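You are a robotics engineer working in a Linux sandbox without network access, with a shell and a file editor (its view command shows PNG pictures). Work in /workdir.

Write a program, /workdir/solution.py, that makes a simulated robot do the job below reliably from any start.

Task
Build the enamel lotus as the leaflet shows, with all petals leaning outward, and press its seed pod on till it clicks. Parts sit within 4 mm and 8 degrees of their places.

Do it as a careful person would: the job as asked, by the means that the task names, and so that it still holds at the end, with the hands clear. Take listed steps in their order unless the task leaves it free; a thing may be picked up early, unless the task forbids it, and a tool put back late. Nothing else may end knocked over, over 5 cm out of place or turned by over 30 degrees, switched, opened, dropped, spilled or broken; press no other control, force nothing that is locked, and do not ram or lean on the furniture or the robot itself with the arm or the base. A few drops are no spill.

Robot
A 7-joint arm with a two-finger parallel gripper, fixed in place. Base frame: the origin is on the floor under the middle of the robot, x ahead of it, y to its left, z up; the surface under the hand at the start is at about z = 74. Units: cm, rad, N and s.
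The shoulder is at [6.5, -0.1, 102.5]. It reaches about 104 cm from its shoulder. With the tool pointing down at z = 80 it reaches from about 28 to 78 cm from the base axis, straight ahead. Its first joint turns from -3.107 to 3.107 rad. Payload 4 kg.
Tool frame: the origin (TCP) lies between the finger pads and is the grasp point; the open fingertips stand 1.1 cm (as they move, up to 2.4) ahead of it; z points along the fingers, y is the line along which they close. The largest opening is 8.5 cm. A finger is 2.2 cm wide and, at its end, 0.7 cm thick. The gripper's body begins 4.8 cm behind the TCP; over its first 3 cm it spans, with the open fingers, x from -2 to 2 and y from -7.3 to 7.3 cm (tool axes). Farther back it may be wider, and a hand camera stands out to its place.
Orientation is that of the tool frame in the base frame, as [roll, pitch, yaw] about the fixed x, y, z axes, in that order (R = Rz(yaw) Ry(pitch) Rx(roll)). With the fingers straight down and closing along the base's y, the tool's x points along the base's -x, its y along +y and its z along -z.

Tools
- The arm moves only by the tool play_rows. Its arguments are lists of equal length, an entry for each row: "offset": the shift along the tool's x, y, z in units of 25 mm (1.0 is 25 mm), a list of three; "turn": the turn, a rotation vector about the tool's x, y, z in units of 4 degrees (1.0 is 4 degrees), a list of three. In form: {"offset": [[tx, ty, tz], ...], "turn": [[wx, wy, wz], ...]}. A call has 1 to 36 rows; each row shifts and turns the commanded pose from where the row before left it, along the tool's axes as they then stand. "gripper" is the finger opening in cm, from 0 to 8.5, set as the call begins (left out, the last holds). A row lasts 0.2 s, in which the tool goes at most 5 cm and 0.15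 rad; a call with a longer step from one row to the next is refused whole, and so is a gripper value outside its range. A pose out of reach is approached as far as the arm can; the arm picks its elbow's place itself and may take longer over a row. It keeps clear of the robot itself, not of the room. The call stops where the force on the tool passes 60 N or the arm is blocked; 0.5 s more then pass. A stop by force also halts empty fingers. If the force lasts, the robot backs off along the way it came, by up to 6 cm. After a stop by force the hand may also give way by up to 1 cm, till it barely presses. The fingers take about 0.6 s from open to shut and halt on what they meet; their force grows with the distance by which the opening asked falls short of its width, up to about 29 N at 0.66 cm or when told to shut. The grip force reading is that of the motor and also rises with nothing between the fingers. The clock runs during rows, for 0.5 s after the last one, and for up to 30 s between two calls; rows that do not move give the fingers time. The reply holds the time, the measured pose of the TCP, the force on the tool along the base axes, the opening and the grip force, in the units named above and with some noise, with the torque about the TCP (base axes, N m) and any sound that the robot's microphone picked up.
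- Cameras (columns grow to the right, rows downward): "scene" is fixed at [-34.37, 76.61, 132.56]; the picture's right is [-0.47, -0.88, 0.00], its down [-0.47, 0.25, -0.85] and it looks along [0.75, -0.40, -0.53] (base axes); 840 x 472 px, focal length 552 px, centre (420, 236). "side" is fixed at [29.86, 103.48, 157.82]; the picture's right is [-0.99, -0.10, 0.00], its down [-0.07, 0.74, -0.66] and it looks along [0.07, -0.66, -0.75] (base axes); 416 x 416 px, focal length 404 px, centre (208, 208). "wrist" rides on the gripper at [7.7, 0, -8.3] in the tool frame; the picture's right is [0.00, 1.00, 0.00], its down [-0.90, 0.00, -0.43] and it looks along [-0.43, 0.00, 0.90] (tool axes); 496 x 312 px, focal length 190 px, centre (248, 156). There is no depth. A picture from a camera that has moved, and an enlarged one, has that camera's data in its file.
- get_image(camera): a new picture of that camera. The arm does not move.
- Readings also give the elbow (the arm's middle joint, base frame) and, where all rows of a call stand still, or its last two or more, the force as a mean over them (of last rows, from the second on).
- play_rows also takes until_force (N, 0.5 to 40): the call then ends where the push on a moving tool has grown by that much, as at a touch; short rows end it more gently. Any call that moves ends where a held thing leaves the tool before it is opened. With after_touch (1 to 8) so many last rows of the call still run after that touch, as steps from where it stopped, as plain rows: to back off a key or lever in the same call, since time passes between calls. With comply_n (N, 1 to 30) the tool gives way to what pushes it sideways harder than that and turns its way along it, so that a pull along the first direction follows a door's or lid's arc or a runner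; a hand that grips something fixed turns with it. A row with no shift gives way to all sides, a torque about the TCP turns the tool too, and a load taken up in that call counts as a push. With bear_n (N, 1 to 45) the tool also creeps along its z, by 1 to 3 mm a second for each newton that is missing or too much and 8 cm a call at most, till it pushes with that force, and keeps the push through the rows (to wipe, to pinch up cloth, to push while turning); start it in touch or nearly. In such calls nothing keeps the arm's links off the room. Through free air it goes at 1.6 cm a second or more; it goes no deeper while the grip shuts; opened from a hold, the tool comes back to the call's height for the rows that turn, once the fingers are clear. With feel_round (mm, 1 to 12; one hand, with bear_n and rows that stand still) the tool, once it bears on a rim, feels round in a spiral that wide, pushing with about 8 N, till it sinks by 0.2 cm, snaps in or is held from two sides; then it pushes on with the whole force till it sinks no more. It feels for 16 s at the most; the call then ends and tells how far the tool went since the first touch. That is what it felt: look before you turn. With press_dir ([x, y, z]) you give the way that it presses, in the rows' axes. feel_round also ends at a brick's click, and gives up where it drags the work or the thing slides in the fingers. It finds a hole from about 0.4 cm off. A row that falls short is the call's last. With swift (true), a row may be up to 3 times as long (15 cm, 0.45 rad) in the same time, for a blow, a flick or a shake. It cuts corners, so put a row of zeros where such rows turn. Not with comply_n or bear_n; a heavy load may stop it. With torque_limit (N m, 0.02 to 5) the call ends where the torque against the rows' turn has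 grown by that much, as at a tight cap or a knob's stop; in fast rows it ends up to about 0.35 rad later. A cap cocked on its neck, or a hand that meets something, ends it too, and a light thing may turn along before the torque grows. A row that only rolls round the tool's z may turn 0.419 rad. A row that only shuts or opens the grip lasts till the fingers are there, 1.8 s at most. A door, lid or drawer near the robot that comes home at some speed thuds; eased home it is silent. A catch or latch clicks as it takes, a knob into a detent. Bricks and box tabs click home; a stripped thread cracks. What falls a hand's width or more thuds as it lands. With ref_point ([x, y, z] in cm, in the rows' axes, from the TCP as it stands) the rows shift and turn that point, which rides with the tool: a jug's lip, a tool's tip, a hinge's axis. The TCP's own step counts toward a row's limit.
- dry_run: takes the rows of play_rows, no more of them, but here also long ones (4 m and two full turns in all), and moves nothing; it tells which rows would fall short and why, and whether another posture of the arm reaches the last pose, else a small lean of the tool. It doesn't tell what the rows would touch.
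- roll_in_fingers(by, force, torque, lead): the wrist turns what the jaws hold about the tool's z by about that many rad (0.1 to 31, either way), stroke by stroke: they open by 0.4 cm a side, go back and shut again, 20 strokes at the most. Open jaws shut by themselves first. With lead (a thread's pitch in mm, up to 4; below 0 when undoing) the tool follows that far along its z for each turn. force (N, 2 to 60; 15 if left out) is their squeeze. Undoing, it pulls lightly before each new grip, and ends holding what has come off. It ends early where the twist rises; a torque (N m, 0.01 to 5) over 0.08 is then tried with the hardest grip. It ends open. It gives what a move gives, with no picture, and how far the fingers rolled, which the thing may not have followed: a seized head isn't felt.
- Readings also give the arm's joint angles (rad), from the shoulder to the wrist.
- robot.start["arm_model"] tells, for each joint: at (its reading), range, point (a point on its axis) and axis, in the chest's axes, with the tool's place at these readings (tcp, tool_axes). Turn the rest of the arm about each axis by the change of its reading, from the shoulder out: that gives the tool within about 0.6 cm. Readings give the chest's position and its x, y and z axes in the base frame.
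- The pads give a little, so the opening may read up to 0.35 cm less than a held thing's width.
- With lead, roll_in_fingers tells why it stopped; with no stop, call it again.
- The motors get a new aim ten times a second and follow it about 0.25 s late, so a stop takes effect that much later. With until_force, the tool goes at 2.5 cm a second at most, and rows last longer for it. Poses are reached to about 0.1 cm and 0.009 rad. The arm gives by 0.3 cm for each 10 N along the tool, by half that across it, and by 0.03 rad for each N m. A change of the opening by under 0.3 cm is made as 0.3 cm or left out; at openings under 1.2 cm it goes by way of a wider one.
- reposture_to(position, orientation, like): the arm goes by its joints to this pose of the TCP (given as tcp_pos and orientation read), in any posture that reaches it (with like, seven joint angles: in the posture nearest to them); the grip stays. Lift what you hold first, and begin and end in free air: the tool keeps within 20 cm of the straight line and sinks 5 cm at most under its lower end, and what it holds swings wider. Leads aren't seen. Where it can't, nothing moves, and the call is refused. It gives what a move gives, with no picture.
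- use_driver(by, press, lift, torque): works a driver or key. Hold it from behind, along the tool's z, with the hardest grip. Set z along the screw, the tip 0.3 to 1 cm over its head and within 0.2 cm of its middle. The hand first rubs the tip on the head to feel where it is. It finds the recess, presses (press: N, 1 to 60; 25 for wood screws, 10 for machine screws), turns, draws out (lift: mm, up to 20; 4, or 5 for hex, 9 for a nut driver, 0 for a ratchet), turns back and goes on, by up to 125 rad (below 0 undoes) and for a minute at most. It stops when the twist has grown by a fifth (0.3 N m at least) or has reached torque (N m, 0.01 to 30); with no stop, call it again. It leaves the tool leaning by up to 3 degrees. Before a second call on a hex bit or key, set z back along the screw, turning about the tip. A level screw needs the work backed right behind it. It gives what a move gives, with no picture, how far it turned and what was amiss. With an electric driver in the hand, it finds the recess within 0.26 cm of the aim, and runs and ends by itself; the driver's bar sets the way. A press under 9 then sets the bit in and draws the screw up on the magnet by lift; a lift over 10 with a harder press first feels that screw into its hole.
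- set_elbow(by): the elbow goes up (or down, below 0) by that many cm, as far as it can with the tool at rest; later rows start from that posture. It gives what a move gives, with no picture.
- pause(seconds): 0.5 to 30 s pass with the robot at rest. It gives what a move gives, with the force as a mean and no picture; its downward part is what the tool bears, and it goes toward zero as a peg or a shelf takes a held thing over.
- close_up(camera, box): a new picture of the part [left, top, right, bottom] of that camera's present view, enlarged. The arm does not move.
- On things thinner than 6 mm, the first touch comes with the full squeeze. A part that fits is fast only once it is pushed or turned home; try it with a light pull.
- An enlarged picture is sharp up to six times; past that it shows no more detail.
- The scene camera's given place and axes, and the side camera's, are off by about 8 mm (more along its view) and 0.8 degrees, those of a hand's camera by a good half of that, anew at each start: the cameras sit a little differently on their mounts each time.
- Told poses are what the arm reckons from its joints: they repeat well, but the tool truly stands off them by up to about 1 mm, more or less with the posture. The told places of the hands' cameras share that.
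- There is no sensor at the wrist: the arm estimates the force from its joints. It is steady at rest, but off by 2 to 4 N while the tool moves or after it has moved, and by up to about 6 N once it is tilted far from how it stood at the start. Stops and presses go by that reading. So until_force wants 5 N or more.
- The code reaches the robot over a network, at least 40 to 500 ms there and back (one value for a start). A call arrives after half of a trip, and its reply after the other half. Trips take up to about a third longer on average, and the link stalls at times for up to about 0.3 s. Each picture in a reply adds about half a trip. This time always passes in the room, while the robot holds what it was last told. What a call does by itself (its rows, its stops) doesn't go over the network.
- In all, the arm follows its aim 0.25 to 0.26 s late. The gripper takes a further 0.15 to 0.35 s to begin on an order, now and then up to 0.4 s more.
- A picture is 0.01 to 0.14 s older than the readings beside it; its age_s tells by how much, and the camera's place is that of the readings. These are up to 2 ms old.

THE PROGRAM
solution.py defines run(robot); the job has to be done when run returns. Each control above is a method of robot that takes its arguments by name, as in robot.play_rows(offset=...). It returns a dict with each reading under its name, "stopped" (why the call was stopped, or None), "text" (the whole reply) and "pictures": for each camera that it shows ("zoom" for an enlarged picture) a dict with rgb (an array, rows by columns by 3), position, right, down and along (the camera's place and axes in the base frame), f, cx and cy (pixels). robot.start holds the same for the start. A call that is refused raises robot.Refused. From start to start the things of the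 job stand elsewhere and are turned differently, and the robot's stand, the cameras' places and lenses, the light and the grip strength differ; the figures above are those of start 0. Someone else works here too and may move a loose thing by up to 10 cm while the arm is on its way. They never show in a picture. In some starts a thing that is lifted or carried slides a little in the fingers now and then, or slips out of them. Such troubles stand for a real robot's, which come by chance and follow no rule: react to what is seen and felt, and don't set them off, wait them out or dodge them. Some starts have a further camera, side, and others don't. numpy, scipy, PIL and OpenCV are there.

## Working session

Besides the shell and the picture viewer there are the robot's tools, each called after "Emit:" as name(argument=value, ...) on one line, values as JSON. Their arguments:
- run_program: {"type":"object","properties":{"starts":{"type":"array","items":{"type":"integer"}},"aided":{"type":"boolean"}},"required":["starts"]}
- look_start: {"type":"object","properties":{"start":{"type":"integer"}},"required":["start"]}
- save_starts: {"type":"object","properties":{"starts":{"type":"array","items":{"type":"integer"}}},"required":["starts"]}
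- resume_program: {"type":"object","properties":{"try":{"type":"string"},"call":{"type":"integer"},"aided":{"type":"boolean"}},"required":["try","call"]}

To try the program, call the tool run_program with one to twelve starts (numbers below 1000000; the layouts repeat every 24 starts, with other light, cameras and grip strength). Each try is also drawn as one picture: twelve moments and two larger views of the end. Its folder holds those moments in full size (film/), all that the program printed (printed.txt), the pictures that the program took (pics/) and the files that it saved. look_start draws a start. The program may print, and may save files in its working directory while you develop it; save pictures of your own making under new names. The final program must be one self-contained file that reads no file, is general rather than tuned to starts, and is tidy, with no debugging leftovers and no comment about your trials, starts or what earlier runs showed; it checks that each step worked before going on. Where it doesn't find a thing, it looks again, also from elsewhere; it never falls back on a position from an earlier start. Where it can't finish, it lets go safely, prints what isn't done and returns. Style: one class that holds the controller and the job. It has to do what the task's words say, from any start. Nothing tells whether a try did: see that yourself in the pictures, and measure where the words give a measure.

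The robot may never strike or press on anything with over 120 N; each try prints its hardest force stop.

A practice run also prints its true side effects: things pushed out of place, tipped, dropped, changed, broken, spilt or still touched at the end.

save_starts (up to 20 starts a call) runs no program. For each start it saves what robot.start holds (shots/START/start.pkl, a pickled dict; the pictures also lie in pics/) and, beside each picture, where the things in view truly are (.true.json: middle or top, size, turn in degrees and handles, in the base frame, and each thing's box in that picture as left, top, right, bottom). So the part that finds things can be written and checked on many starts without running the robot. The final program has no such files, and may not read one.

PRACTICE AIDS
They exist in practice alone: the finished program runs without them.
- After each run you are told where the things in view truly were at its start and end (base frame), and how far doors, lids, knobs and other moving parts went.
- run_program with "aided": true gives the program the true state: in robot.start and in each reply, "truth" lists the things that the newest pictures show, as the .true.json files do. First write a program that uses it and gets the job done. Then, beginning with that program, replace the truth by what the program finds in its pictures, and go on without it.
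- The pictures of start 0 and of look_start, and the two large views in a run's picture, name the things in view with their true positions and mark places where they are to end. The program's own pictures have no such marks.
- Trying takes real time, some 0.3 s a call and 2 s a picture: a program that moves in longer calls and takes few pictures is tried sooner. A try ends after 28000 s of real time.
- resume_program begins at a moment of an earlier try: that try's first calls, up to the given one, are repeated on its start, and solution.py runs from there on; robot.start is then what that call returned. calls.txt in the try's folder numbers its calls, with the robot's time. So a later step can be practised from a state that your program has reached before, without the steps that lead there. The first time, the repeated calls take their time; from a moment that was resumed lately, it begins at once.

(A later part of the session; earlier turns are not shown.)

```bash
cd /workdir; cat dev/c3.py
```

```text
    # ------------------------------------------------------------ keeping track of the parts

    def examine(self, centre, half):
        """Looks at a place on the table from three sides and renews what is known of the boards and parts there."""
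        centre = np.r_[centre[:2], self.table]
        views = self.views_round(centre, half)
        for k, board in enumerate(self.boards):
            if np.linalg.norm(board[:3, 3] - centre) < half + BOARD_HALF:
                self.boards[k] = self.sight_board(views, board)

        def here(point):
            return (np.linalg.norm(point[:2] - centre[:2]) < 1.25 * half and point[2] < self.table + PLATE_HEIGHT
                    and self.from_stand(point) > 5 and leaflet_distance(self.leaflet, point[None])[0] > 0.5)

        return self.note_parts(views, self.table + np.arange(0.3, 6, 0.5), here)

    def sight_board(self, views, board):
        """A board's pose by these views. It is sought round about where it doesn't show in its place."""
        others = self.other_points()
        T, share = fit_outline(views, board, BOARD_OUTLINE, COARSE, ON_TABLE, others)
        if share < 0.35:
            T = find_board(views, board[:3, 3], 12, heading(board[:, 0]))[0]
            T, share = fit_outline(views, T, BOARD_OUTLINE, (1.2, 1.0) + COARSE, ON_TABLE, others)
        return T if share > 0.5 and sum(in_frame(view, T[None, :3, 3])[0] for view in views) else board

    def note_parts(self, views, heights, here):
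        """Replaces the loose parts that are `here` by those that the views show. Gives the doubtful places."""
        elsewhere = [part for part in self.parts
                     if not (here(middle(part)) and all(in_frame(view, middle(part)[None])[0] for view in views))]
        found, doubts = find_parts(views, heights, here, elsewhere + self.seated_parts())
        for part in found:
            self.settle(part)
            part.came_to = next((old.came_to for old in self.parts
                                 if np.linalg.norm(middle(old) - middle(part)) < 2.5), None)
        self.parts = elsewhere + found
        return doubts

    def count(self, kind):
        return sum(part.kind == kind for part in self.parts + self.seated_parts())

    def search(self, kinds):
        """Goes over the table till all parts of these kinds are accounted for."""
        stand = apply(inverse(self.top.frame), self.plate[:3, 3])[0]
        places = [(board[:3, 3], 21) for board in self.boards]
        places += [(apply(self.top.frame, [stand + x, y, 0]), 21) for y in (14, 38) for x in (0, -24, 24, -50, 50)]
        while places and any(self.count(kind) < WANTED[kind] for kind in kinds):
            centre, half = places.pop(0)
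            doubts = self.examine(centre, half)
            if half > 20:
                places[1:1] = [(doubt, 9) for doubt in doubts[:1]]

    def renew(self, view, part):
        """Fits a part and its neighbours anew to a close view. Tells whether it lies as it was thought to."""
        for other in sorted(self.parts, key=lambda p: np.linalg.norm(middle(p) - middle(part))):
            if np.linalg.norm(middle(other) - middle(part)) < 9:
                fit, free = (fit_part([view], other.kind, other.pose, self.other_points(other), COARSE[1:] + FINE[2:],
                                      freedom) for freedom in (ON_TABLE, UPRIGHT if other.kind == "pod" else ANYHOW))
                if free.share > fit.share + 0.2:  # One view tells height and tilt less well than three did.
                    fit = free
                    self.settle(fit, unit(view.camera[:3, 3] - middle(fit)))
                if free.share > 0.5 and alike(fit, other, 0.9, 0.25):
                    other.pose = fit.pose
                elif other is part:
                    return False
        return True

    # ------------------------------------------------------------ keeping track of the flower

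    def next_kind(self):
        """The kind of part that the leaflet asks for next, or None."""
        return next((kind for kind, k in SEATS if (kind, k) not in self.flower), None)

    def sits(self, part, key, play=0.35):
        """Whether a part, as measured, is down in this seat and leans as it should."""
        seat = Record(kind=key[0], pose=self.plate @ SEATS[key])
        return part.kind == seat.kind and alike(part, seat, 1.2, 0.25) and abs(part.pose[2, 3] - seat.pose[2, 3]) < play

    def find_seated(self, views, key, play=0.35):
        """The part that the views show in this seat, or None."""
        others = body_points(self.parts + self.seated_parts(but=key))
        fit = fit_part(views, key[0], self.plate @ SEATS[key], others, COARSE[2:] + FINE[2:])
        return fit if fit.share > 0.45 and self.sits(fit, key, play) else None

    def sight_stand(self, views, hidden):
        """Corrects the plate's pose by these views. Tells whether the stand is where it was, as far as they show."""
        free = np.array([(self.plate @ SEATS[key])[:3, 3] for key in SEATS if key not in self.flower] + [UP])
        slots = np.any([in_sight(view, free, hidden) for view in views], axis=0).sum()
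        outline = plate_outline(self.flower)
        if sum(points_in_sight(view, self.plate, outline, hidden) for view in views) < 25:
            return True
        plate, share = fit_outline(views, self.plate, outline, FINE, ON_TABLE if slots > 3 else SHIFTING, hidden)
        if share > 0.5:
            self.plate = plate
        return share > 0.5 or any(self.find_seated(views, key, 0.6) for key in sorted(self.flower))

    def follow_stand(self):
        """Finds the stand again after it was moved: by the petals on it, or by its plate."""
        last = self.plate[:3, 3]
        found = find_parts(self.views_round(last, 18), last[2] + np.arange(0.5, 3, 0.5),
                           lambda point: self.from_stand(point) < 20)[0]
        plates = [part.pose @ inverse(SEATS[part.kind, 0]) for part in found
                  if part.kind in PETALS and part.pose[2, 2] > 0.96 and abs(part.pose[2, 3] - last[2]) < 0.7]
        if plates:
            yaw = np.angle(sum(np.exp(5j * heading(T[:, 0])) for T in plates)) / 5
            self.plate = flat_pose(np.r_[np.median([T[:2, 3] for T in plates], axis=0), last[2]], yaw)
        else:
            self.find_stand()
            self.plate[2, 3] = last[2]
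        self.flower = set()

    def inspect_flower(self):
        """Looks at the stand from three sides, and notes what sits in its place and what lies loose on it."""
        views = self.views_round(self.plate[:3, 3] + 2 * UP, 10)
        if not self.sight_stand(views, self.other_points()):
            self.follow_stand()
            views = self.views_round(self.plate[:3, 3] + 2 * UP, 10)
        seats = [key for key in SEATS if key[0] in PETALS or self.clicked]
        for _ in range(2):
            seated = {key: part for key in seats if (part := self.find_seated(views, key))}
            self.flower = set(seated)
        self.note_parts(views, self.plate[2, 3] + np.arange(0.3, 8, 0.6),
                        lambda point: self.from_stand(point) < 11 and point[2] > self.plate[2, 3])
        seated.update({key: part for key in seats for part in self.parts if self.sits(part, key)})
        self.parts = [part for part in self.parts if not any(self.sits(part, key) for key in seats)]
        self.flower = set(seated)
        turns = [heading(apply(inverse(self.plate @ flat_pose((0, 0, 0), heading(SEATS[key][:, 0]))), middle(part)))
                 for key, part in seated.items() if key[0] in PETALS]
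        if len(turns) > 2:
            self.plate = self.plate @ flat_pose((0, 0, 0), np.mean(turns))
        self.sight_stand(views, self.other_points())
        self.flower_in_doubt = False

    # ------------------------------------------------------------ the part in the fingers

    def feel_held(self):
        self.rest()
        if self.reading["grip_width"] < self.held.shut - 1.0:
            raise RuntimeError("the part has left the fingers")

    def look_at_held(self, also=None):
        """A close view of the part in the fingers, with room for a place near it."""
        self.feel_held()
        centre = apply(self.tool @ self.held.grip, 0.8 * MODELS[self.held.kind].middle)
        return self.look(centre if also is None else (3 * centre + also) / 4, 5.5)

    def fit_held(self, view):
        """How the part lies in the fingers, by its painted edges in one view."""
        held, view = self.held, from_tool(view)
        pads = (fingertip(held.shut) - 0.5) * UP
        best = Record(share=0.0)
        for slide, pitch in product(((0, 0, 0), (0, 0, 0.8), (0.8, 0, 0), (-0.8, 0, 0)),
                                    (0, 0.3, -0.3, 0.6, -0.6, 1.0, -1.0, 1.5, -1.5)):
            R = rot([0, pitch, 0])
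            fit = fit_part([view], held.kind, pose(R, pads - R @ pads + slide) @ held.grip,
                           free=PIVOTING if held.kind == "pod" else ANYHOW)
            best = max(best, fit, key=lambda candidate: candidate.share)
            if best.share > 0.7 or (best.share > 0.55 and pitch < 0):
                break
        if best.share < (0.4 if held.kind == "pod" else 0.5):
            raise RuntimeError("the part in the fingers can't be made out")
        if held.kind == "pod":  # One view tells its tilt less well than the way it lay before.
            fit = fit_part([view], held.kind, held.grip, free=SLIDING)
            return fit.pose if fit.share > best.share - 0.12 else best.pose
        return best.pose

    def check_held(self):
        """Looks how the part lies in the fingers, where the camera can tell."""
        self.feel_held()
        if in_plain_view(self.held.kind, self.held.grip, self.held.shut):
            self.sight_held(self.look_at_held())

    def sight_held(self, view):
        """Measures how the part lies in the fingers. A petal's tab is fitted to earlier views as well."""
        held, rough, view = self.held, self.fit_held(view), from_tool(view)
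        held.rough = rough
        if held.kind == "pod":  # Its spin doesn't count.
            R = held.grip[:3, :3]
            held.grip = pose(R @ toward(rough[:3, 2] @ R), rough[:3, 3])
            return
        held.sightings = [(v, then) for v, then in held.sightings if turn_between(then, rough) < 0.25][:3]
        held.sightings.append((view, rough))
        views = [carried(v, rough @ inverse(then)) if apparent_shift(v, OUTLINES[held.kind], rough, then) > 0.06 else v
                 for v, then in held.sightings]
        held.grip = fit_outline(views, rough, STEM_OUTLINES[held.kind], CLOSE)[0]

    def held_points(self):
        return apply(self.tool @ self.held.grip, MODELS[self.held.kind].body)

    def holding_at(self, goal, rise):
        """The tool's pose that holds the part so far over a goal."""
        return shifted(goal.pose, rise * UP) @ inverse(self.held.grip)

    # ------------------------------------------------------------ taking

    def go(self, target, **options):
        if not self.move(target, **options):
            raise RuntimeError("the hand did not get where it was sent")

    def come_near(self, part, hover, posture):
        """Takes the hand to a pose near a part and looks. Tells whether the part is still there."""
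        self.travel(self.lifted(hover), posture)
        self.go(hover, until_force=12)
        if self.renew(self.look(middle(part), 7), part):
            return True
        self.look_again(middle(part), 14)
        return False

    def look_again(self, place, half):
        self.flower_in_doubt |= bool(self.from_stand(place) < 11)
        self.examine(place, half)

    def fetch(self, kind):
        """Takes up the part of this kind that is best to be had, or draws one into the open."""
        if not any(part.kind == kind for part in self.parts):
            self.search([kind])
        parts = [part for part in self.parts if part.kind == kind]
        if not parts:
            self.flower_in_doubt = True
            raise RuntimeError(f"a {NAMES[kind]} is not to be found")
        plan = self.plan(parts)
        drag = None if plan and plan.ease > LEAST_EASE else next(filter(None, map(self.plan_drag, parts)), None)
        if drag and (plan is None or sum(np.linalg.norm(spot - drag.spot) < 5 for spot, _ in self.drags) < 2):
            self.drag(drag)
        elif plan:
            self.take(plan)
        else:
            self.look_again(middle(parts[0]), 9)
            raise RuntimeError(f"no {NAMES[kind]} can be got at")

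    def take(self, plan):
        grasp, part = plan.grasp, plan.grasp.part
        self.grip(grasp.shut + JAW_GAP)
        tried = grasp.tool
        if not self.come_near(part, shifted(tried, -BACK_OFF * tried[:3, 2]), plan.posture):
            return
        plan = self.plan([part], near=tried)
        self.failed_grasps.append(tried)
        if plan is None:
            return
        grasp = plan.grasp
        self.go(shifted(grasp.tool, -2.5 * grasp.tool[:3, 2]), gripper=grasp.shut + JAW_GAP)
        self.move(grasp.tool, step=0.4, until_force=8)
        width = self.grip(0) if np.linalg.norm(self.tool[:3, 3] - grasp.tool[:3, 3]) < 0.25 else 0.0
        if not grasp.shut - 0.7 < width < grasp.shut + 0.6:
            self.let_go(grasp.shut + JAW_GAP)
            self.look_again(middle(part), 9)
            raise RuntimeError(f"the fingers did not close on the {NAMES[part.kind]}")
        self.parts = [other for other in self.parts if other is not part]
        grip = inverse(self.tool) @ part.pose
        self.held = Record(kind=part.kind, shut=grasp.shut, grip=grip, rough=grip, sightings=[],
                           came_from=part.came_to, setbacks=0)
        self.go(shifted(self.aim, 3 * UP), step=0.5)
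        self.failed_grasps.pop()
        self.go(self.lifted(self.aim))

    def drag(self, drag):
        """Puts the shut fingertips lightly on a part and draws it along."""
        self.grip(0)
        if not self.come_near(drag.part, shifted(drag.tool, BACK_OFF * UP), drag.posture):
            return
        self.drags.append((drag.spot, drag.way))
        self.go(shifted(drag.tool, 0.8 * UP), until_force=8)
        self.move(shifted(drag.tool, -0.8 * UP), step=0.1, until_force=5)
        self.move(shifted(self.aim, DRAG_LENGTH * drag.way), step=0.25, bear_n=9, press_dir=self.down)
        self.move(shifted(self.aim, 3 * UP), step=0.6)
        self.rest()
        self.look_again(drag.spot + DRAG_LENGTH / 2 * drag.way, 9)

    def let_go(self, opening):
        """Opens the fingers a little and draws them back."""
        self.grip(min(opening, WIDE_OPEN))
        self.held = None
        self.move(shifted(self.aim, -2.0 * self.aim[:3, 2]), step=0.5)
        self.move(shifted(self.aim, (2 - BACK_OFF) * self.aim[:3, 2]), step=1.5)

    # ------------------------------------------------------------ placing

    def deliver(self):
        """Takes the part in the fingers to the best place that its hold allows."""
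        held = self.held
        if held.setbacks > 3:
            self.put_away()
            return
        self.check_held()
        goals = self.goals(held.kind, held.came_from)
        if held.setbacks > 1 or self.flower_in_doubt or held.kind != self.next_kind():
            goals = [goal for goal in goals if goal.on == "table"]
        placing = self.best_placing(held.grip, held.shut, goals)
        if placing is None:
            self.put_away()
            return
        goal = placing.goal
        hover = self.lifted(self.holding_at(goal, 5))
        if goal.on in ("table", "end"):
            self.travel(hover, placing.posture)
            self.set_down(goal)
            return
        planned = Record(kind=held.kind, pose=held.grip)
        self.travel(self.vantage(hover, goal, placing.posture), placing.posture)
        self.check_held()
        if not alike(planned, Record(kind=held.kind, pose=held.grip), 1.0, 0.25):
            raise RuntimeError("the part has slid in the fingers")
        self.sight_goal(goal)
        self.go(self.lifted(self.holding_at(goal, 5)))
        if held.kind == "pod":
            self.press_on(goal)
        else:
            self.insert(goal)
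        self.let_go(self.reading["grip_width"] + RELEASE_GAP + 0.1)
        if goal.on == "rack":
            self.parts.append(Record(kind=held.kind, pose=goal.pose @ SAG, came_to="rack"))
        else:
            self.flower.add(goal.key)
            view = self.look(apply(goal.pose, MODELS[held.kind].middle), 6.5)
            self.flower_in_doubt = not self.find_seated([view], goal.key, 0.6) or self.next_kind() != held.kind

    def vantage(self, hover, goal, posture):
        """A pose near `hover` from which the camera sees the surroundings of a goal past the hand and the part."""
        view = make_view(self.robot.start["pictures"]["wrist"], hand=self.hand)
        patch = level_cells(goal.pose[:3, 3], 4.0, 1.0).reshape(-1, 3)
        body = apply(self.held.grip, MODELS[self.held.kind].body)

        def worth(shift):
            view.tool = self.lifted(shifted(hover, shift))
            view.camera = view.tool @ WRIST_CAMERA
            if solve_arm(self.chain, view.tool, posture, 0.2) is None or self.clearance(view.tool) < 0:
                return -1.0
            overhang = max(0, 5 - self.from_edge(view.tool[None, :3, 3])[0])
            return in_sight(view, patch, apply(view.tool, body)).mean() - 0.03 * (np.linalg.norm(shift) + overhang)

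        return self.lifted(shifted(hover, max(grid(*[(0, -4, 4, -8, 8, -12, 12)] * 2, [0.0]), key=worth)))

    def sight_goal(self, goal):
        """Corrects a goal by where the stand or the rack shows from above it."""
        view = self.look(goal.pose[:3, 3], 11)
        hidden = np.vstack([self.other_points(), self.held_points()])
        if goal.on == "stand":
            local = inverse(self.plate) @ goal.pose
            if not self.sight_stand([view], hidden):
                self.flower_in_doubt = True
                raise RuntimeError("the stand is not where it was")
            goal.pose = self.plate @ local
        else:
            board = self.boards[goal.key]
            T, share = fit_outline([view], board, BOARD_OUTLINE, COARSE[1:] + FINE[2:], ON_TABLE, hidden)
            if points_in_sight(view, board, BOARD_OUTLINE, hidden) < 40:
                return
            if share < 0.35:
                self.held.setbacks += 1
                raise RuntimeError("the rack is not where it was")
            goal.pose, self.boards[goal.key] = T @ inverse(board) @ goal.pose, T

    def line_up(self, goal, height):
        """Brings the part's lower end to just over a slot or the peg, looking as it goes."""
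        for rise in (2.2, 0.9):
            self.go(self.holding_at(goal, height + rise), step=1.2, until_force=10)
            view = self.look_at_held(goal.pose[:3, 3])
            self.sight_held(view)
            if self.held.kind in PETALS:
                hidden = np.vstack([self.other_points(), self.held_points()])
                T, share = fit_outline([view], goal.pose, SLOT_OUTLINE, (0.45,) + FINE, SHIFTING, hidden)
                goal.pose = T if share > 0.75 else goal.pose

    def push_tab(self, goal, depth, aside, force):
        """Lowers the tab into its slot. Gives the depth that it has reached by the picture."""
        held = self.held
        self.move(shifted(self.holding_at(goal, TAB_LENGTH - depth), aside), step=0.15, until_force=force)
        view = self.look_at_held(goal.pose[:3, 3])
        slid = apply(self.fit_held(view), TAB_END) - apply(held.rough, TAB_END)
        return goal.pose[2, 3] - apply(view.tool, apply(held.grip, TAB_END) + slid)[2]

    def insert(self, goal):
        """Puts the petal's tab into a slot. Where it meets the slot's edge, it is tried again a little aside."""
        for nudge in NUDGES:
            self.line_up(goal, TAB_LENGTH)
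            aside = goal.pose[:3, :2] @ nudge
            self.go(shifted(self.holding_at(goal, TAB_LENGTH + 0.45), aside), step=0.5)
            if self.push_tab(goal, 0.8, aside, 6) > 0.5 and self.push_tab(goal, TAB_LENGTH - 0.05, aside, 10) > 1.0:
                return
            self.go(shifted(self.aim, 1.5 * UP), step=0.4)
        raise RuntimeError("the tab does not find its slot")

    def press_on(self, goal):
        """Presses the pod onto its peg till it clicks."""
        for force in (25, 35, 45):
            self.line_up(goal, PEG_HEIGHT)
            self.go(self.holding_at(goal, PEG_HEIGHT + 0.3), step=0.5)
            self.move(self.holding_at(goal, 0.0), step=0.15, until_force=6)
            if (self.tool @ self.held.grip)[2, 3] > goal.pose[2, 3] + PEG_HEIGHT / 2:
                self.stay(3, bear_n=force, feel_round=5, press_dir=self.down)
            on_peg = (self.tool @ self.held.grip)[2, 3] < goal.pose[2, 3] + PEG_HEIGHT / 2
            if on_peg and not self.heard_click:
                self.stay(10, bear_n=force, press_dir=self.down)
            self.clicked = on_peg and self.heard_click
            if self.clicked:
                return
            self.move(shifted(self.aim, 2 * UP), step=0.3, until_force=10)
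            self.rest()
        raise RuntimeError("the seed pod does not click")

    def set_down(self, goal):
        kind = self.held.kind
        self.check_held()
        self.go(self.holding_at(goal, 2.5), until_force=10)
        self.check_held()
        self.go(self.holding_at(goal, 1.0), step=1.0)
        self.move(self.holding_at(goal, 0.0), step=0.2, until_force=6)
        self.let_go(self.reading["grip_width"] + JAW_GAP)
        self.parts.append(Record(kind=kind, pose=goal.pose, came_to=goal.on))
        if goal.on == "table":
            self.examine(middle(self.parts[-1]), 8)

    def put_away(self):
        """Lowers whatever the fingers hold, however it lies in them, onto a free spot and lets go."""
        for spot, _ in self.free_spots():
            T = pose(rot([0, 0, heading(self.chain.shoulder - spot)]) @ rot([0, np.pi, 0]),
                     spot + (fingertip(0.0) + 0.3) * UP)
            posture = posture_along(self.chain, [shifted(T, 18 * UP), T])
            if posture is not None:
                self.travel(shifted(T, 18 * UP), posture)
                self.move(shifted(T, 7 * UP))
                self.move(T, step=0.3, until_force=6)
                self.let_go(self.reading["grip_width"] + 2)
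                self.examine(spot, 10)
                return
        raise RuntimeError("there is no free spot for the part")

    # ------------------------------------------------------------ the job

    def recover(self):
        """After a setback: gets clear, and looks for the part if it has fallen."""
        place = self.tool[:3, 3]
        self.move(self.lifted(self.aim), step=1.5)
        if self.held and self.grip(0) < self.held.shut - 1.0:
            self.held = None
            self.flower_in_doubt |= bool(self.from_stand(place) < 20)
            self.examine(place, 16)
        elif self.held:
            self.held.setbacks += 1

    def build(self):
        """Works through the leaflet. It ends with the flower checked, or when steps bring no more progress."""
        self.calibrate()
        self.survey_room()
        self.search(MODELS)
        most, idle, troubled = 0, 0, False
        while idle < PATIENCE:
            try:
                if troubled:
                    troubled = False
                    self.recover()
                elif self.held:
                    self.deliver()
                elif self.flower_in_doubt:
                    self.inspect_flower()
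                elif self.next_kind():
                    self.fetch(self.next_kind())
                else:
                    return
            except RuntimeError as setback:
                print(f"Setback: {setback}.")
                troubled = True
            idle = 0 if len(self.flower) > most else idle + 1
            most = max(most, len(self.flower))
        raise RuntimeError("repeated attempts brought no progress")

    def finish(self):
        """Lets go of anything still held, takes the hand clear and tells what is not done."""
        try:
            if self.held:
                self.put_away()
            self.move(self.raised(self.lifted(self.aim), 8))
        except (RuntimeError, self.robot.Refused) as setback:
            print(f"The hand could not be taken clear: {setback}.")
        missing = [f"{count} x {NAMES[kind]}" for kind in WANTED
                   if (count := WANTED[kind] - sum(key[0] == kind for key in self.flower))]
        print(f"Not in place: {', '.join(missing)}." if missing else "The lotus is built and its pod has clicked.")


def run(robot):
    builder = LotusBuilder(robot)
    try:
        builder.build()
    except (RuntimeError, robot.Refused) as setback:
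        print(f"Giving up: {setback}.")
    builder.finish()
```

```bash
cd /workdir; cat dev/p3.py
```

```text
# ---------------------------------------------------------------- pictures

def make_view(picture, mount=np.eye(4), hand=None, place=WRIST_CAMERA[:3, 3]):
    """A picture with its camera's pose. `place` is where on the tool the camera is told to be; `mount` corrects it."""
    axes = Rotation.from_matrix(np.array([picture[k] for k in ("right", "down", "along")]).T).as_matrix()
    told = pose(axes, picture["position"])
    return Record(rgb=np.asarray(picture["rgb"], np.float32), f=picture["f"], hand=hand,
                  centre=np.array([picture["cx"], picture["cy"]]) - 0.5, told=told, camera=told @ mount,
                  tool=told @ inverse(pose(WRIST_CAMERA[:3, :3], place)))


def remounted(view, mount):
    return Record(**{**vars(view), "camera": view.told @ mount, "hand": None})


def carried(view, by):
    """The same view with its camera and the hand moved."""
    return Record(**{**vars(view), "camera": by @ view.camera, "tool": by @ view.tool})


def from_tool(view):
    """The same view with its camera's pose given in the tool frame."""
    return carried(view, inverse(view.tool))


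def project(view, points):
    local = apply(inverse(view.camera), points)
    return local[..., :2] / np.maximum(local[..., 2:], 0.5) * view.f + view.centre


def on_level(view, pixel, height):
    """The point at this height that shows at this pixel."""
    ray = view.camera[:3, :3] @ np.r_[(pixel - view.centre) / view.f, 1]
    return view.camera[:3, 3] + ray * (height - view.camera[2, 3]) / min(ray[2], -1e-3)


def in_frame(view, points):
    pixels = project(view, points)
    ahead = (points - view.camera[:3, 3]) @ view.camera[:3, 2] > 2
    return ahead & (pixels > 2).all(-1) & (pixels < np.array(view.rgb.shape[1::-1]) - 3).all(-1)


def in_sight(view, points, others=()):
    """Which points are in the picture and hidden neither by the hand nor by the points `others`."""
    eye = view.camera[:3, 3]
    seen = in_frame(view, points)
    if view.hand:
        back = inverse(view.tool)
        seen[seen] = ~behind_fingers(view.hand, apply(back, eye), apply(back, points[seen]))
    if len(others) and seen.any():
        distance = np.linalg.norm(points[seen] - eye, axis=1)
        near = cKDTree(unit(others - eye)).query(unit(points[seen] - eye), 8,
                                                 distance_upper_bound=0.27 / distance.mean())[1]
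        seen[seen] = np.r_[np.linalg.norm(others - eye, axis=1), np.inf][near].min(1) > distance - 0.35
    return seen


def sample(view, image, points):
    """An image's values where the points (rows by columns by 3) show; 0 outside the picture."""
    spots = np.where(in_frame(view, points)[..., None], project(view, points), -9).astype(np.float32)
    return cv2.remap(image.astype(np.float32), spots[..., 0], spots[..., 1], cv2.INTER_LINEAR)


def level_cells(centre, half, step):
    """A square grid of points on the level of `centre`."""
    steps = np.arange(-round(half / step), round(half / step) + 1) * step
    return grid(steps, steps, [0.0]).reshape(len(steps), len(steps), 3) + centre


def is_green(rgb):
    return (rgb[..., 1] > 1.22 * rgb[..., 0] + 4) & (rgb[..., 1] > 1.12 * rgb[..., 2] + 4)


def green_discs(views, centre, half):
    """Places on the level of `centre` where the views show a green disc like the plate, best first."""
    cells = level_cells(centre, half, 0.5)
    radius = np.linalg.norm(level_cells(np.zeros(3), PLATE_RADIUS + 2.5, 0.5), axis=2)
    inside, outside = radius < PLATE_RADIUS, (radius > PLATE_RADIUS + 0.8) & (radius < PLATE_RADIUS + 2.5)
    kernel = inside / inside.sum() - outside / outside.sum()
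    score = sum(cv2.filter2D(sample(view, is_green(view.rgb), cells), -1, kernel) for view in views)
    found = []
    while len(found) < 3 and score.max() > 0.2:
        found.append(cells[np.unravel_index(score.argmax(), score.shape)])
        score[np.linalg.norm(cells - found[-1], axis=2) < 10] = 0
    return found


def match_slots(view, centre):
    """The plate's pose, near `centre`, that best puts its slots on dark spots."""
    scale = view.f / np.linalg.norm(centre - view.camera[:3, 3])
    bright = view.rgb[..., 1]
    dark = cv2.GaussianBlur(bright, (0, 0), 0.6 * scale) - cv2.GaussianBlur(bright, (0, 0), 0.2 * scale)
    slots = np.array([T[:3, 3] for kind in PETALS for T in slot_poses(kind)])
    places = level_cells(centre, 2.4, 0.2).reshape(-1, 1, 3)
    best = []
    for yaw in rad(np.arange(0, 72, 2.0)):
        score = np.minimum(sample(view, dark, places + slots @ rot([0, 0, yaw]).T), 25).sum(1)
        best.append((score.max(), flat_pose(places[score.argmax(), 0], yaw)))
    return max(best, key=lambda pair: pair[0])[1]


# ---------------------------------------------------------------- fitting outlines to pictures
#
# An outline is a function of the eye's place (in the part's frame) that gives the visible edge
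# points, their directions along and out, and the colour change expected on the way out
# (zeros where any change will do).

ZONE_COLOURS = np.array([[0, 1, -1], [-1, 1, 0], [0.5, -1, 0.5]])
POD_COLOURS = np.array([-0.5, -0.3, 1.0])
SEED_COLOURS = np.array([1.0, 0.3, -0.5])
BRIGHTER = np.full(3, 0.5)
COARSE = (0.8, 0.6, 0.5, 0.4, 0.3, 0.2, 0.15)
FINE = (0.3, 0.2, 0.15, 0.1, 0.08, 0.08)
CLOSE = (0.35, 0.3, 0.25, 0.2, 0.15, 0.12, 0.1, 0.1, 0.08, 0.08)
ANYHOW = (1, 1, 1, 1, 1, 1)
UPRIGHT = (0, 0, 1, 1, 1, 1)
ON_TABLE = (0, 0, 1, 1, 1, 0)
SHIFTING = (0, 0, 0, 1, 1, 0)
SLIDING = (0, 0, 0, 1, 1, 1)
PIVOTING = (0, 1, 0, 1, 1, 1)


def petal_outline(kind):
    m = PETALS[kind]

    def outline(eye):
        sight = unit(eye - m.points)
        facing = (sight * m.face).sum(1)
        side = np.sign(np.median(facing))
        face = side * m.face
        swing = np.maximum(RIM_FOOT, np.arctan2((sight * m.out).sum(1), side * facing))[:, None]
        on_rim = RIM_RADIUS * (np.sin(swing) * face - np.cos(swing) * m.out)
        points = m.points + np.where(m.zone[:, None] == 0, on_rim, (side < 0) * BLADE_THICKNESS * face)
        seen = side * facing > 0.3
        return points[seen], m.along[seen], m.out[seen], ZONE_COLOURS[m.zone[seen]]
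    return outline


def stem_edges():
    """Points along the edges of a petal's tab and collar, their ways, and the normals of the faces that meet there."""
    rows = []
    for rings in (TAB_RINGS, COLLAR_RINGS):
        corners = np.array([[(x, y, z), (-x, y, z), (-x, -y, z), (x, -y, z)] for x, y, z in rings])
        sides = unit(np.cross(np.roll(corners, -1, axis=1)[:-1] - corners[:-1], np.diff(corners, axis=0)))
        faces = np.concatenate([[[-UP] * 4], sides, [[UP] * 4]])
        edges = [(corners[j, k], corners[j, (k + 1) % 4], faces[j, k], faces[j + 1, k])
                 for j in range(len(rings) - (rings is TAB_RINGS)) for k in range(4)]
        edges += [(corners[j, k], corners[j + 1, k], sides[j, k - 1], sides[j, k])
                  for j in range(len(sides)) for k in range(4)]
        for a, b, first, second in edges:
            length = np.linalg.norm(b - a)
            rows += [(a + t * unit(b - a), unit(b - a), first, second)
                     for t in np.arange(0.1, length - 0.09, 0.04 if rings is TAB_RINGS else 0.1)]
    return [np.array(column) for column in zip(*rows)]


def stem_outline(kind):
    """A petal's outline together with the silhouette of its tab and collar, whose colours are unknown."""
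    m, blade_outline = PETALS[kind], petal_outline(kind)
    points, along, first, second = stem_edges()
    rim = apply(inverse(m.blade), m.points[(m.zone == 0) & (m.points[:, 1] > 0)])

    def outline(eye):
        sight = unit(eye - points)
        seen = (sight * first).sum(1) * (sight * second).sum(1) < 0
        rays = points[seen] + np.arange(0.1, 7, 0.1)[:, None, None] * sight[seen]
        u, v, w = np.moveaxis(apply(inverse(m.blade), rays), 2, 0)
        hidden = (u > 0.15) & (np.abs(w) < 0.25) & (np.abs(v) < np.interp(u, rim[:, 0], rim[:, 1], right=0) + 0.2)
        hidden |= (points[seen, 2] < -0.01) & (np.abs(rays - 0.2 * UP) < [0.48, 0.75, 0.27]).all(2)
        seen[seen] = ~hidden.any(0)
        stem = points[seen], along[seen], unit(first + second)[seen], np.zeros((seen.sum(), 3))
        return [np.vstack(pair) for pair in zip(blade_outline(eye), stem)]
    return outline


def pod_outline(eye):
    z, r = POD_PROFILE.T
    dz, dr = unit(np.diff(POD_PROFILE, axis=0)).T
    rows = []
    for face in (1, 2, 3):
        cosine = (r[face] + dr[face] / dz[face] * (eye[2] - z[face])) / max(np.hypot(*eye[:2]), 1e-6)
        for side in (1, -1) if abs(cosine) < 0.97 else ():
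            radial = level(heading(eye) + side * np.arccos(cosine))
            ends = [r[k] * radial + z[k] * UP for k in (face, face + 1)]
            rows += [(p, unit(ends[1] - ends[0]), dz[face] * radial - dr[face] * UP, POD_COLOURS)
                     for p in np.linspace(*ends, 10)[1:-1]]
    radial = np.array([level(angle) for angle in heading(eye) + rad(np.arange(5, 360, 10))])
    for ring in range(1, len(z) - 1):
        points = r[ring] * radial + z[ring] * UP
        normals = [dz[face] * radial - dr[face] * UP for face in (ring - 1, ring)]
        below, above = ((normal * unit(eye - points)).sum(1) for normal in normals)
        out = unit(np.abs(above)[:, None] * normals[0] + np.abs(below)[:, None] * normals[1])
        for k in np.flatnonzero(np.minimum(below, above) > 0.3 if ring == 2 else below * above < 0):
            edge = (UP, ZONE_COLOURS[0]) if ring == 2 else (out[k], POD_COLOURS)
            rows.append((points[k], [-radial[k, 1], radial[k, 0], 0], *edge))
    if unit(eye - SEEDS[0])[2] > 0.35:
        rows += [(seed + SEED_RADIUS * way, np.cross(UP, way), way, SEED_COLOURS)
                 for seed in SEEDS for way in radial[::4]]
    columns = [np.array(column) for column in zip(*rows)]
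    rays = columns[0] + np.arange(0.4, 5, 0.3)[:, None, None] * unit(eye - columns[0])
    hidden = np.hypot(rays[..., 0], rays[..., 1]) < np.interp(rays[..., 2], z[1:-1], r[1:-1], 0, 0) - 0.04
    return [column[~hidden.any(0)] for column in columns]


def slot_edges(slots):
    rows = []
    for slot in slots:
        for axis, half, spread in ((0, 0.265, np.linspace(-0.38, 0.38, 5)), (1, 0.52, (-0.13, 0, 0.13))):
            for sign in (1, -1):
                out, along = sign * slot[:3, axis], slot[:3, 1 - axis]
                rows += [(slot[:3, 3] + half * out + t * along, along, out, BRIGHTER) for t in spread]
    return rows


def fixed_outline(rows):
    columns = [np.array(column) for column in zip(*rows)]
    return lambda eye: columns


OUTLINES = {"large": petal_outline("large"), "small": petal_outline("small"), "pod": pod_outline}
STEM_OUTLINES = {kind: stem_outline(kind) for kind in PETALS}
SLOT_OUTLINE = fixed_outline(slot_edges([np.eye(4)]))
STAND_OUTLINE = fixed_outline(slot_edges(slot_poses("large") + slot_poses("small")))


def plate_outline(filled):
    """The plate's free slots, and its rim where the wall under it doesn't show."""
    slots = slot_edges([T for kind in PETALS for k, T in enumerate(slot_poses(kind)) if (kind, k) not in filled])

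    def outline(eye):
        rim = [(PLATE_RADIUS * level(a), level(a + np.pi / 2), level(a), np.array([1.0, -1.0, 0.0]))
               for a in rad(np.arange(0, 360, 4)) if level(a) @ eye < PLATE_RADIUS + 1]
        return [np.array(column) for column in zip(*slots, *rim)]
    return outline


def points_in_sight(view, T, outline, others):
    return int(in_sight(view, apply(T, outline(apply(inverse(T), view.camera[:3, 3]))[0]), others).sum())


def apparent_shift(view, outline, A, B):
    """How far an outline moves across the line of sight from one pose to another."""
    eye = apply(inverse(A), view.camera[:3, 3])
    points = outline(eye)[0]
    pixels = np.abs(project(view, apply(A, points)) - project(view, apply(B, points))).max(initial=0)
    return pixels * np.linalg.norm(eye) / view.f


def find_edges(view, T, outline, reach, others=()):
    """Searches across each outline point, `reach` cm either way, for its colour change."""
    points, along, out, colours = outline(apply(inverse(T), view.camera[:3, 3]))
    world = apply(T, points)
    seen = in_sight(view, world, others)
    if seen.sum() < 8:
        return None
    points, world, along, out, colours = (a[seen] for a in (points, world, along, out, colours))
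    pixels = project(view, world)
    normals = unit((project(view, world + 0.01 * along @ T[:3, :3].T) - pixels)[:, ::-1] * [1, -1])
    normals *= np.sign(((project(view, world + 0.01 * out @ T[:3, :3].T) - pixels) * normals).sum(1))[:, None]
    scale = view.f / ((world - view.camera[:3, 3]) @ view.camera[:3, 2]).mean()
    span = max(2.0, reach * scale)
    step = max(0.5, span / 16)
    steps = np.arange(-np.ceil(span / step) - 4, np.ceil(span / step) + 5) * step
    spots = (pixels[:, None] + normals[:, None] * steps[:, None]).astype(np.float32)
    samples = cv2.remap(view.rgb, spots[..., 0], spots[..., 1], cv2.INTER_LINEAR, borderMode=cv2.BORDER_REPLICATE)
    change = gaussian_filter1d(samples, 1.8, axis=1, order=1)[:, 4:-4]
    change = np.where(colours.any(1)[:, None], (change * colours[:, None]).sum(2), 1.5 * np.linalg.norm(change, axis=2))
    steps = steps[4:-4]
    best = (change * (1 - 0.4 * (steps / span) ** 2)).argmax(1).clip(1, len(steps) - 2)
    before, peak, after = (change[np.arange(len(best)), best + k] for k in (-1, 0, 1))
    found = (peak > max(1.2, 0.2 * np.percentile(peak, 70))) & (peak > 0.97 * np.maximum(before, after))
    miss = steps[best] + step * np.clip(0.5 * (before - after) / np.minimum(before - 2 * peak + after, -1e-6), -1, 1)
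    return Record(points=points, world=world, normals=normals, miss=miss, found=found, scale=scale,
                  pixels=pixels + normals * miss[:, None])


def fit_outline(views, T, outline, reaches, free=ANYHOW, others=()):
    """Moves a pose till its outline lies on the edges in the views.

    `free` marks the turns about and the shifts along the base axes that may change. Returns the
    pose and the share of the outline in sight that agrees with the pictures.
    """
    free = np.array(free, bool)
    share = 0.0
    for reach in reaches:
        edges = [(view, find_edges(view, T, outline, reach, others)) for view in views]
        edges = [(view, e) for view, e in edges if e]
        if sum(e.found.sum() for _, e in edges) < 12:
            return T, 0.0
        pivot = np.vstack([e.world for _, e in edges]).mean(0)
        slopes, misses, limits = [], [], []
        for view, e in edges:
            local = apply(inverse(view.camera), e.world)
            pull = np.c_[e.normals, -(e.normals * local[:, :2]).sum(1) / local[:, 2]] * view.f / local[:, 2:]
            pull = pull @ view.camera[:3, :3].T / e.scale
            slopes.append(np.c_[np.cross(e.world - pivot, pull), pull][e.found][:, free])
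            misses.append(e.miss[e.found] / e.scale)
            limits.append(np.full(e.found.sum(), max(0.04, 0.9 / e.scale)))
        slopes, misses, limits = np.vstack(slopes), np.concatenate(misses), np.concatenate(limits)
        damping = np.diag(np.array([8, 8, 8, 0.6, 0.6, 0.6])[free] * reach ** 2)
        move = np.zeros(free.sum())
        for width in (1.0, 0.5, 0.3, 0.2):
            weights = 1 / (1 + ((misses - slopes @ move) / (width * reach)) ** 2) ** 2
            move = np.linalg.solve(slopes.T * weights @ slopes + damping, slopes.T * weights @ misses)
        share = (np.abs(misses - slopes @ move) < limits).sum() / sum(len(e.found) for _, e in edges)
        twist = np.zeros(6)
        twist[free] = move
        R = rot(twist[:3])
        T = pose(R, pivot + twist[3:] - R @ pivot) @ T
    return T, float(share)


def fingers_outline(opening):
    """The pads' rounded ends as the wrist camera sees them, in the tool frame, with the jaws wide open."""
    X, Y, Z = np.eye(3)
    rows = []
    for s in (1, -1):
        for t in np.linspace(0, 1, 8):
            rows.append(([1.1, s * (opening / 2 + 0.2 + 0.4 * t), 0.65], Y, Z, np.array([1, 0.3, -0.8])))
            rows.append(([1.3 * t - 0.7, s * opening / 2, 1.0], X, -s * Y, BRIGHTER))
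    return fixed_outline(rows)


def solve_mount(sightings, opening):
    """The correction of the wrist camera's mount, and the plate's pose, from (view, plate) pairs.

    The slots have to agree from view to view, and the fingertips have to show where they are.
    """
    first = sightings[0][1]
    slots, fingers = [], []
    for view, plate in sightings:
        plate = plate @ flat_pose((0, 0, 0), rad(72) * round(heading(plate[:3, :3].T @ first[:3, 0]) / rad(72)))
        slots.append((view, find_edges(view, plate, STAND_OUTLINE, 0.1)))

    def unpack(x):
        return pose(rot(x[:3]), x[3:6]), flat_pose(first[:3, 3] + x[6:9], heading(first[:, 0]) + x[9])

    def misses(x):
        mount, plate = unpack(x)
        rows = [x[:3] * 8, x[3:6] * 0.1]
        for view, e, T in [(view, e, plate) for view, e in slots] + [(view, e, view.tool) for view, e in fingers]:
            pixels = project(remounted(view, mount), apply(T, e.points))
            rows.append(((pixels - e.pixels) * e.normals).sum(1)[e.found] / e.scale)
        return np.concatenate(rows)

    x = np.zeros(10)
    for reach in (0.4, 0.15, None):
        result = least_squares(misses, x, loss="soft_l1", f_scale=0.04)
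        x = result.x
        if reach:
            views = [remounted(view, unpack(x)[0]) for view, _ in sightings]
            fingers = [(view, find_edges(view, view.tool, fingers_outline(opening), reach)) for view in views]
            fingers = [(view, e) for view, e in fingers if e]
    return (*unpack(x), float(np.median(np.abs(result.fun))))
```

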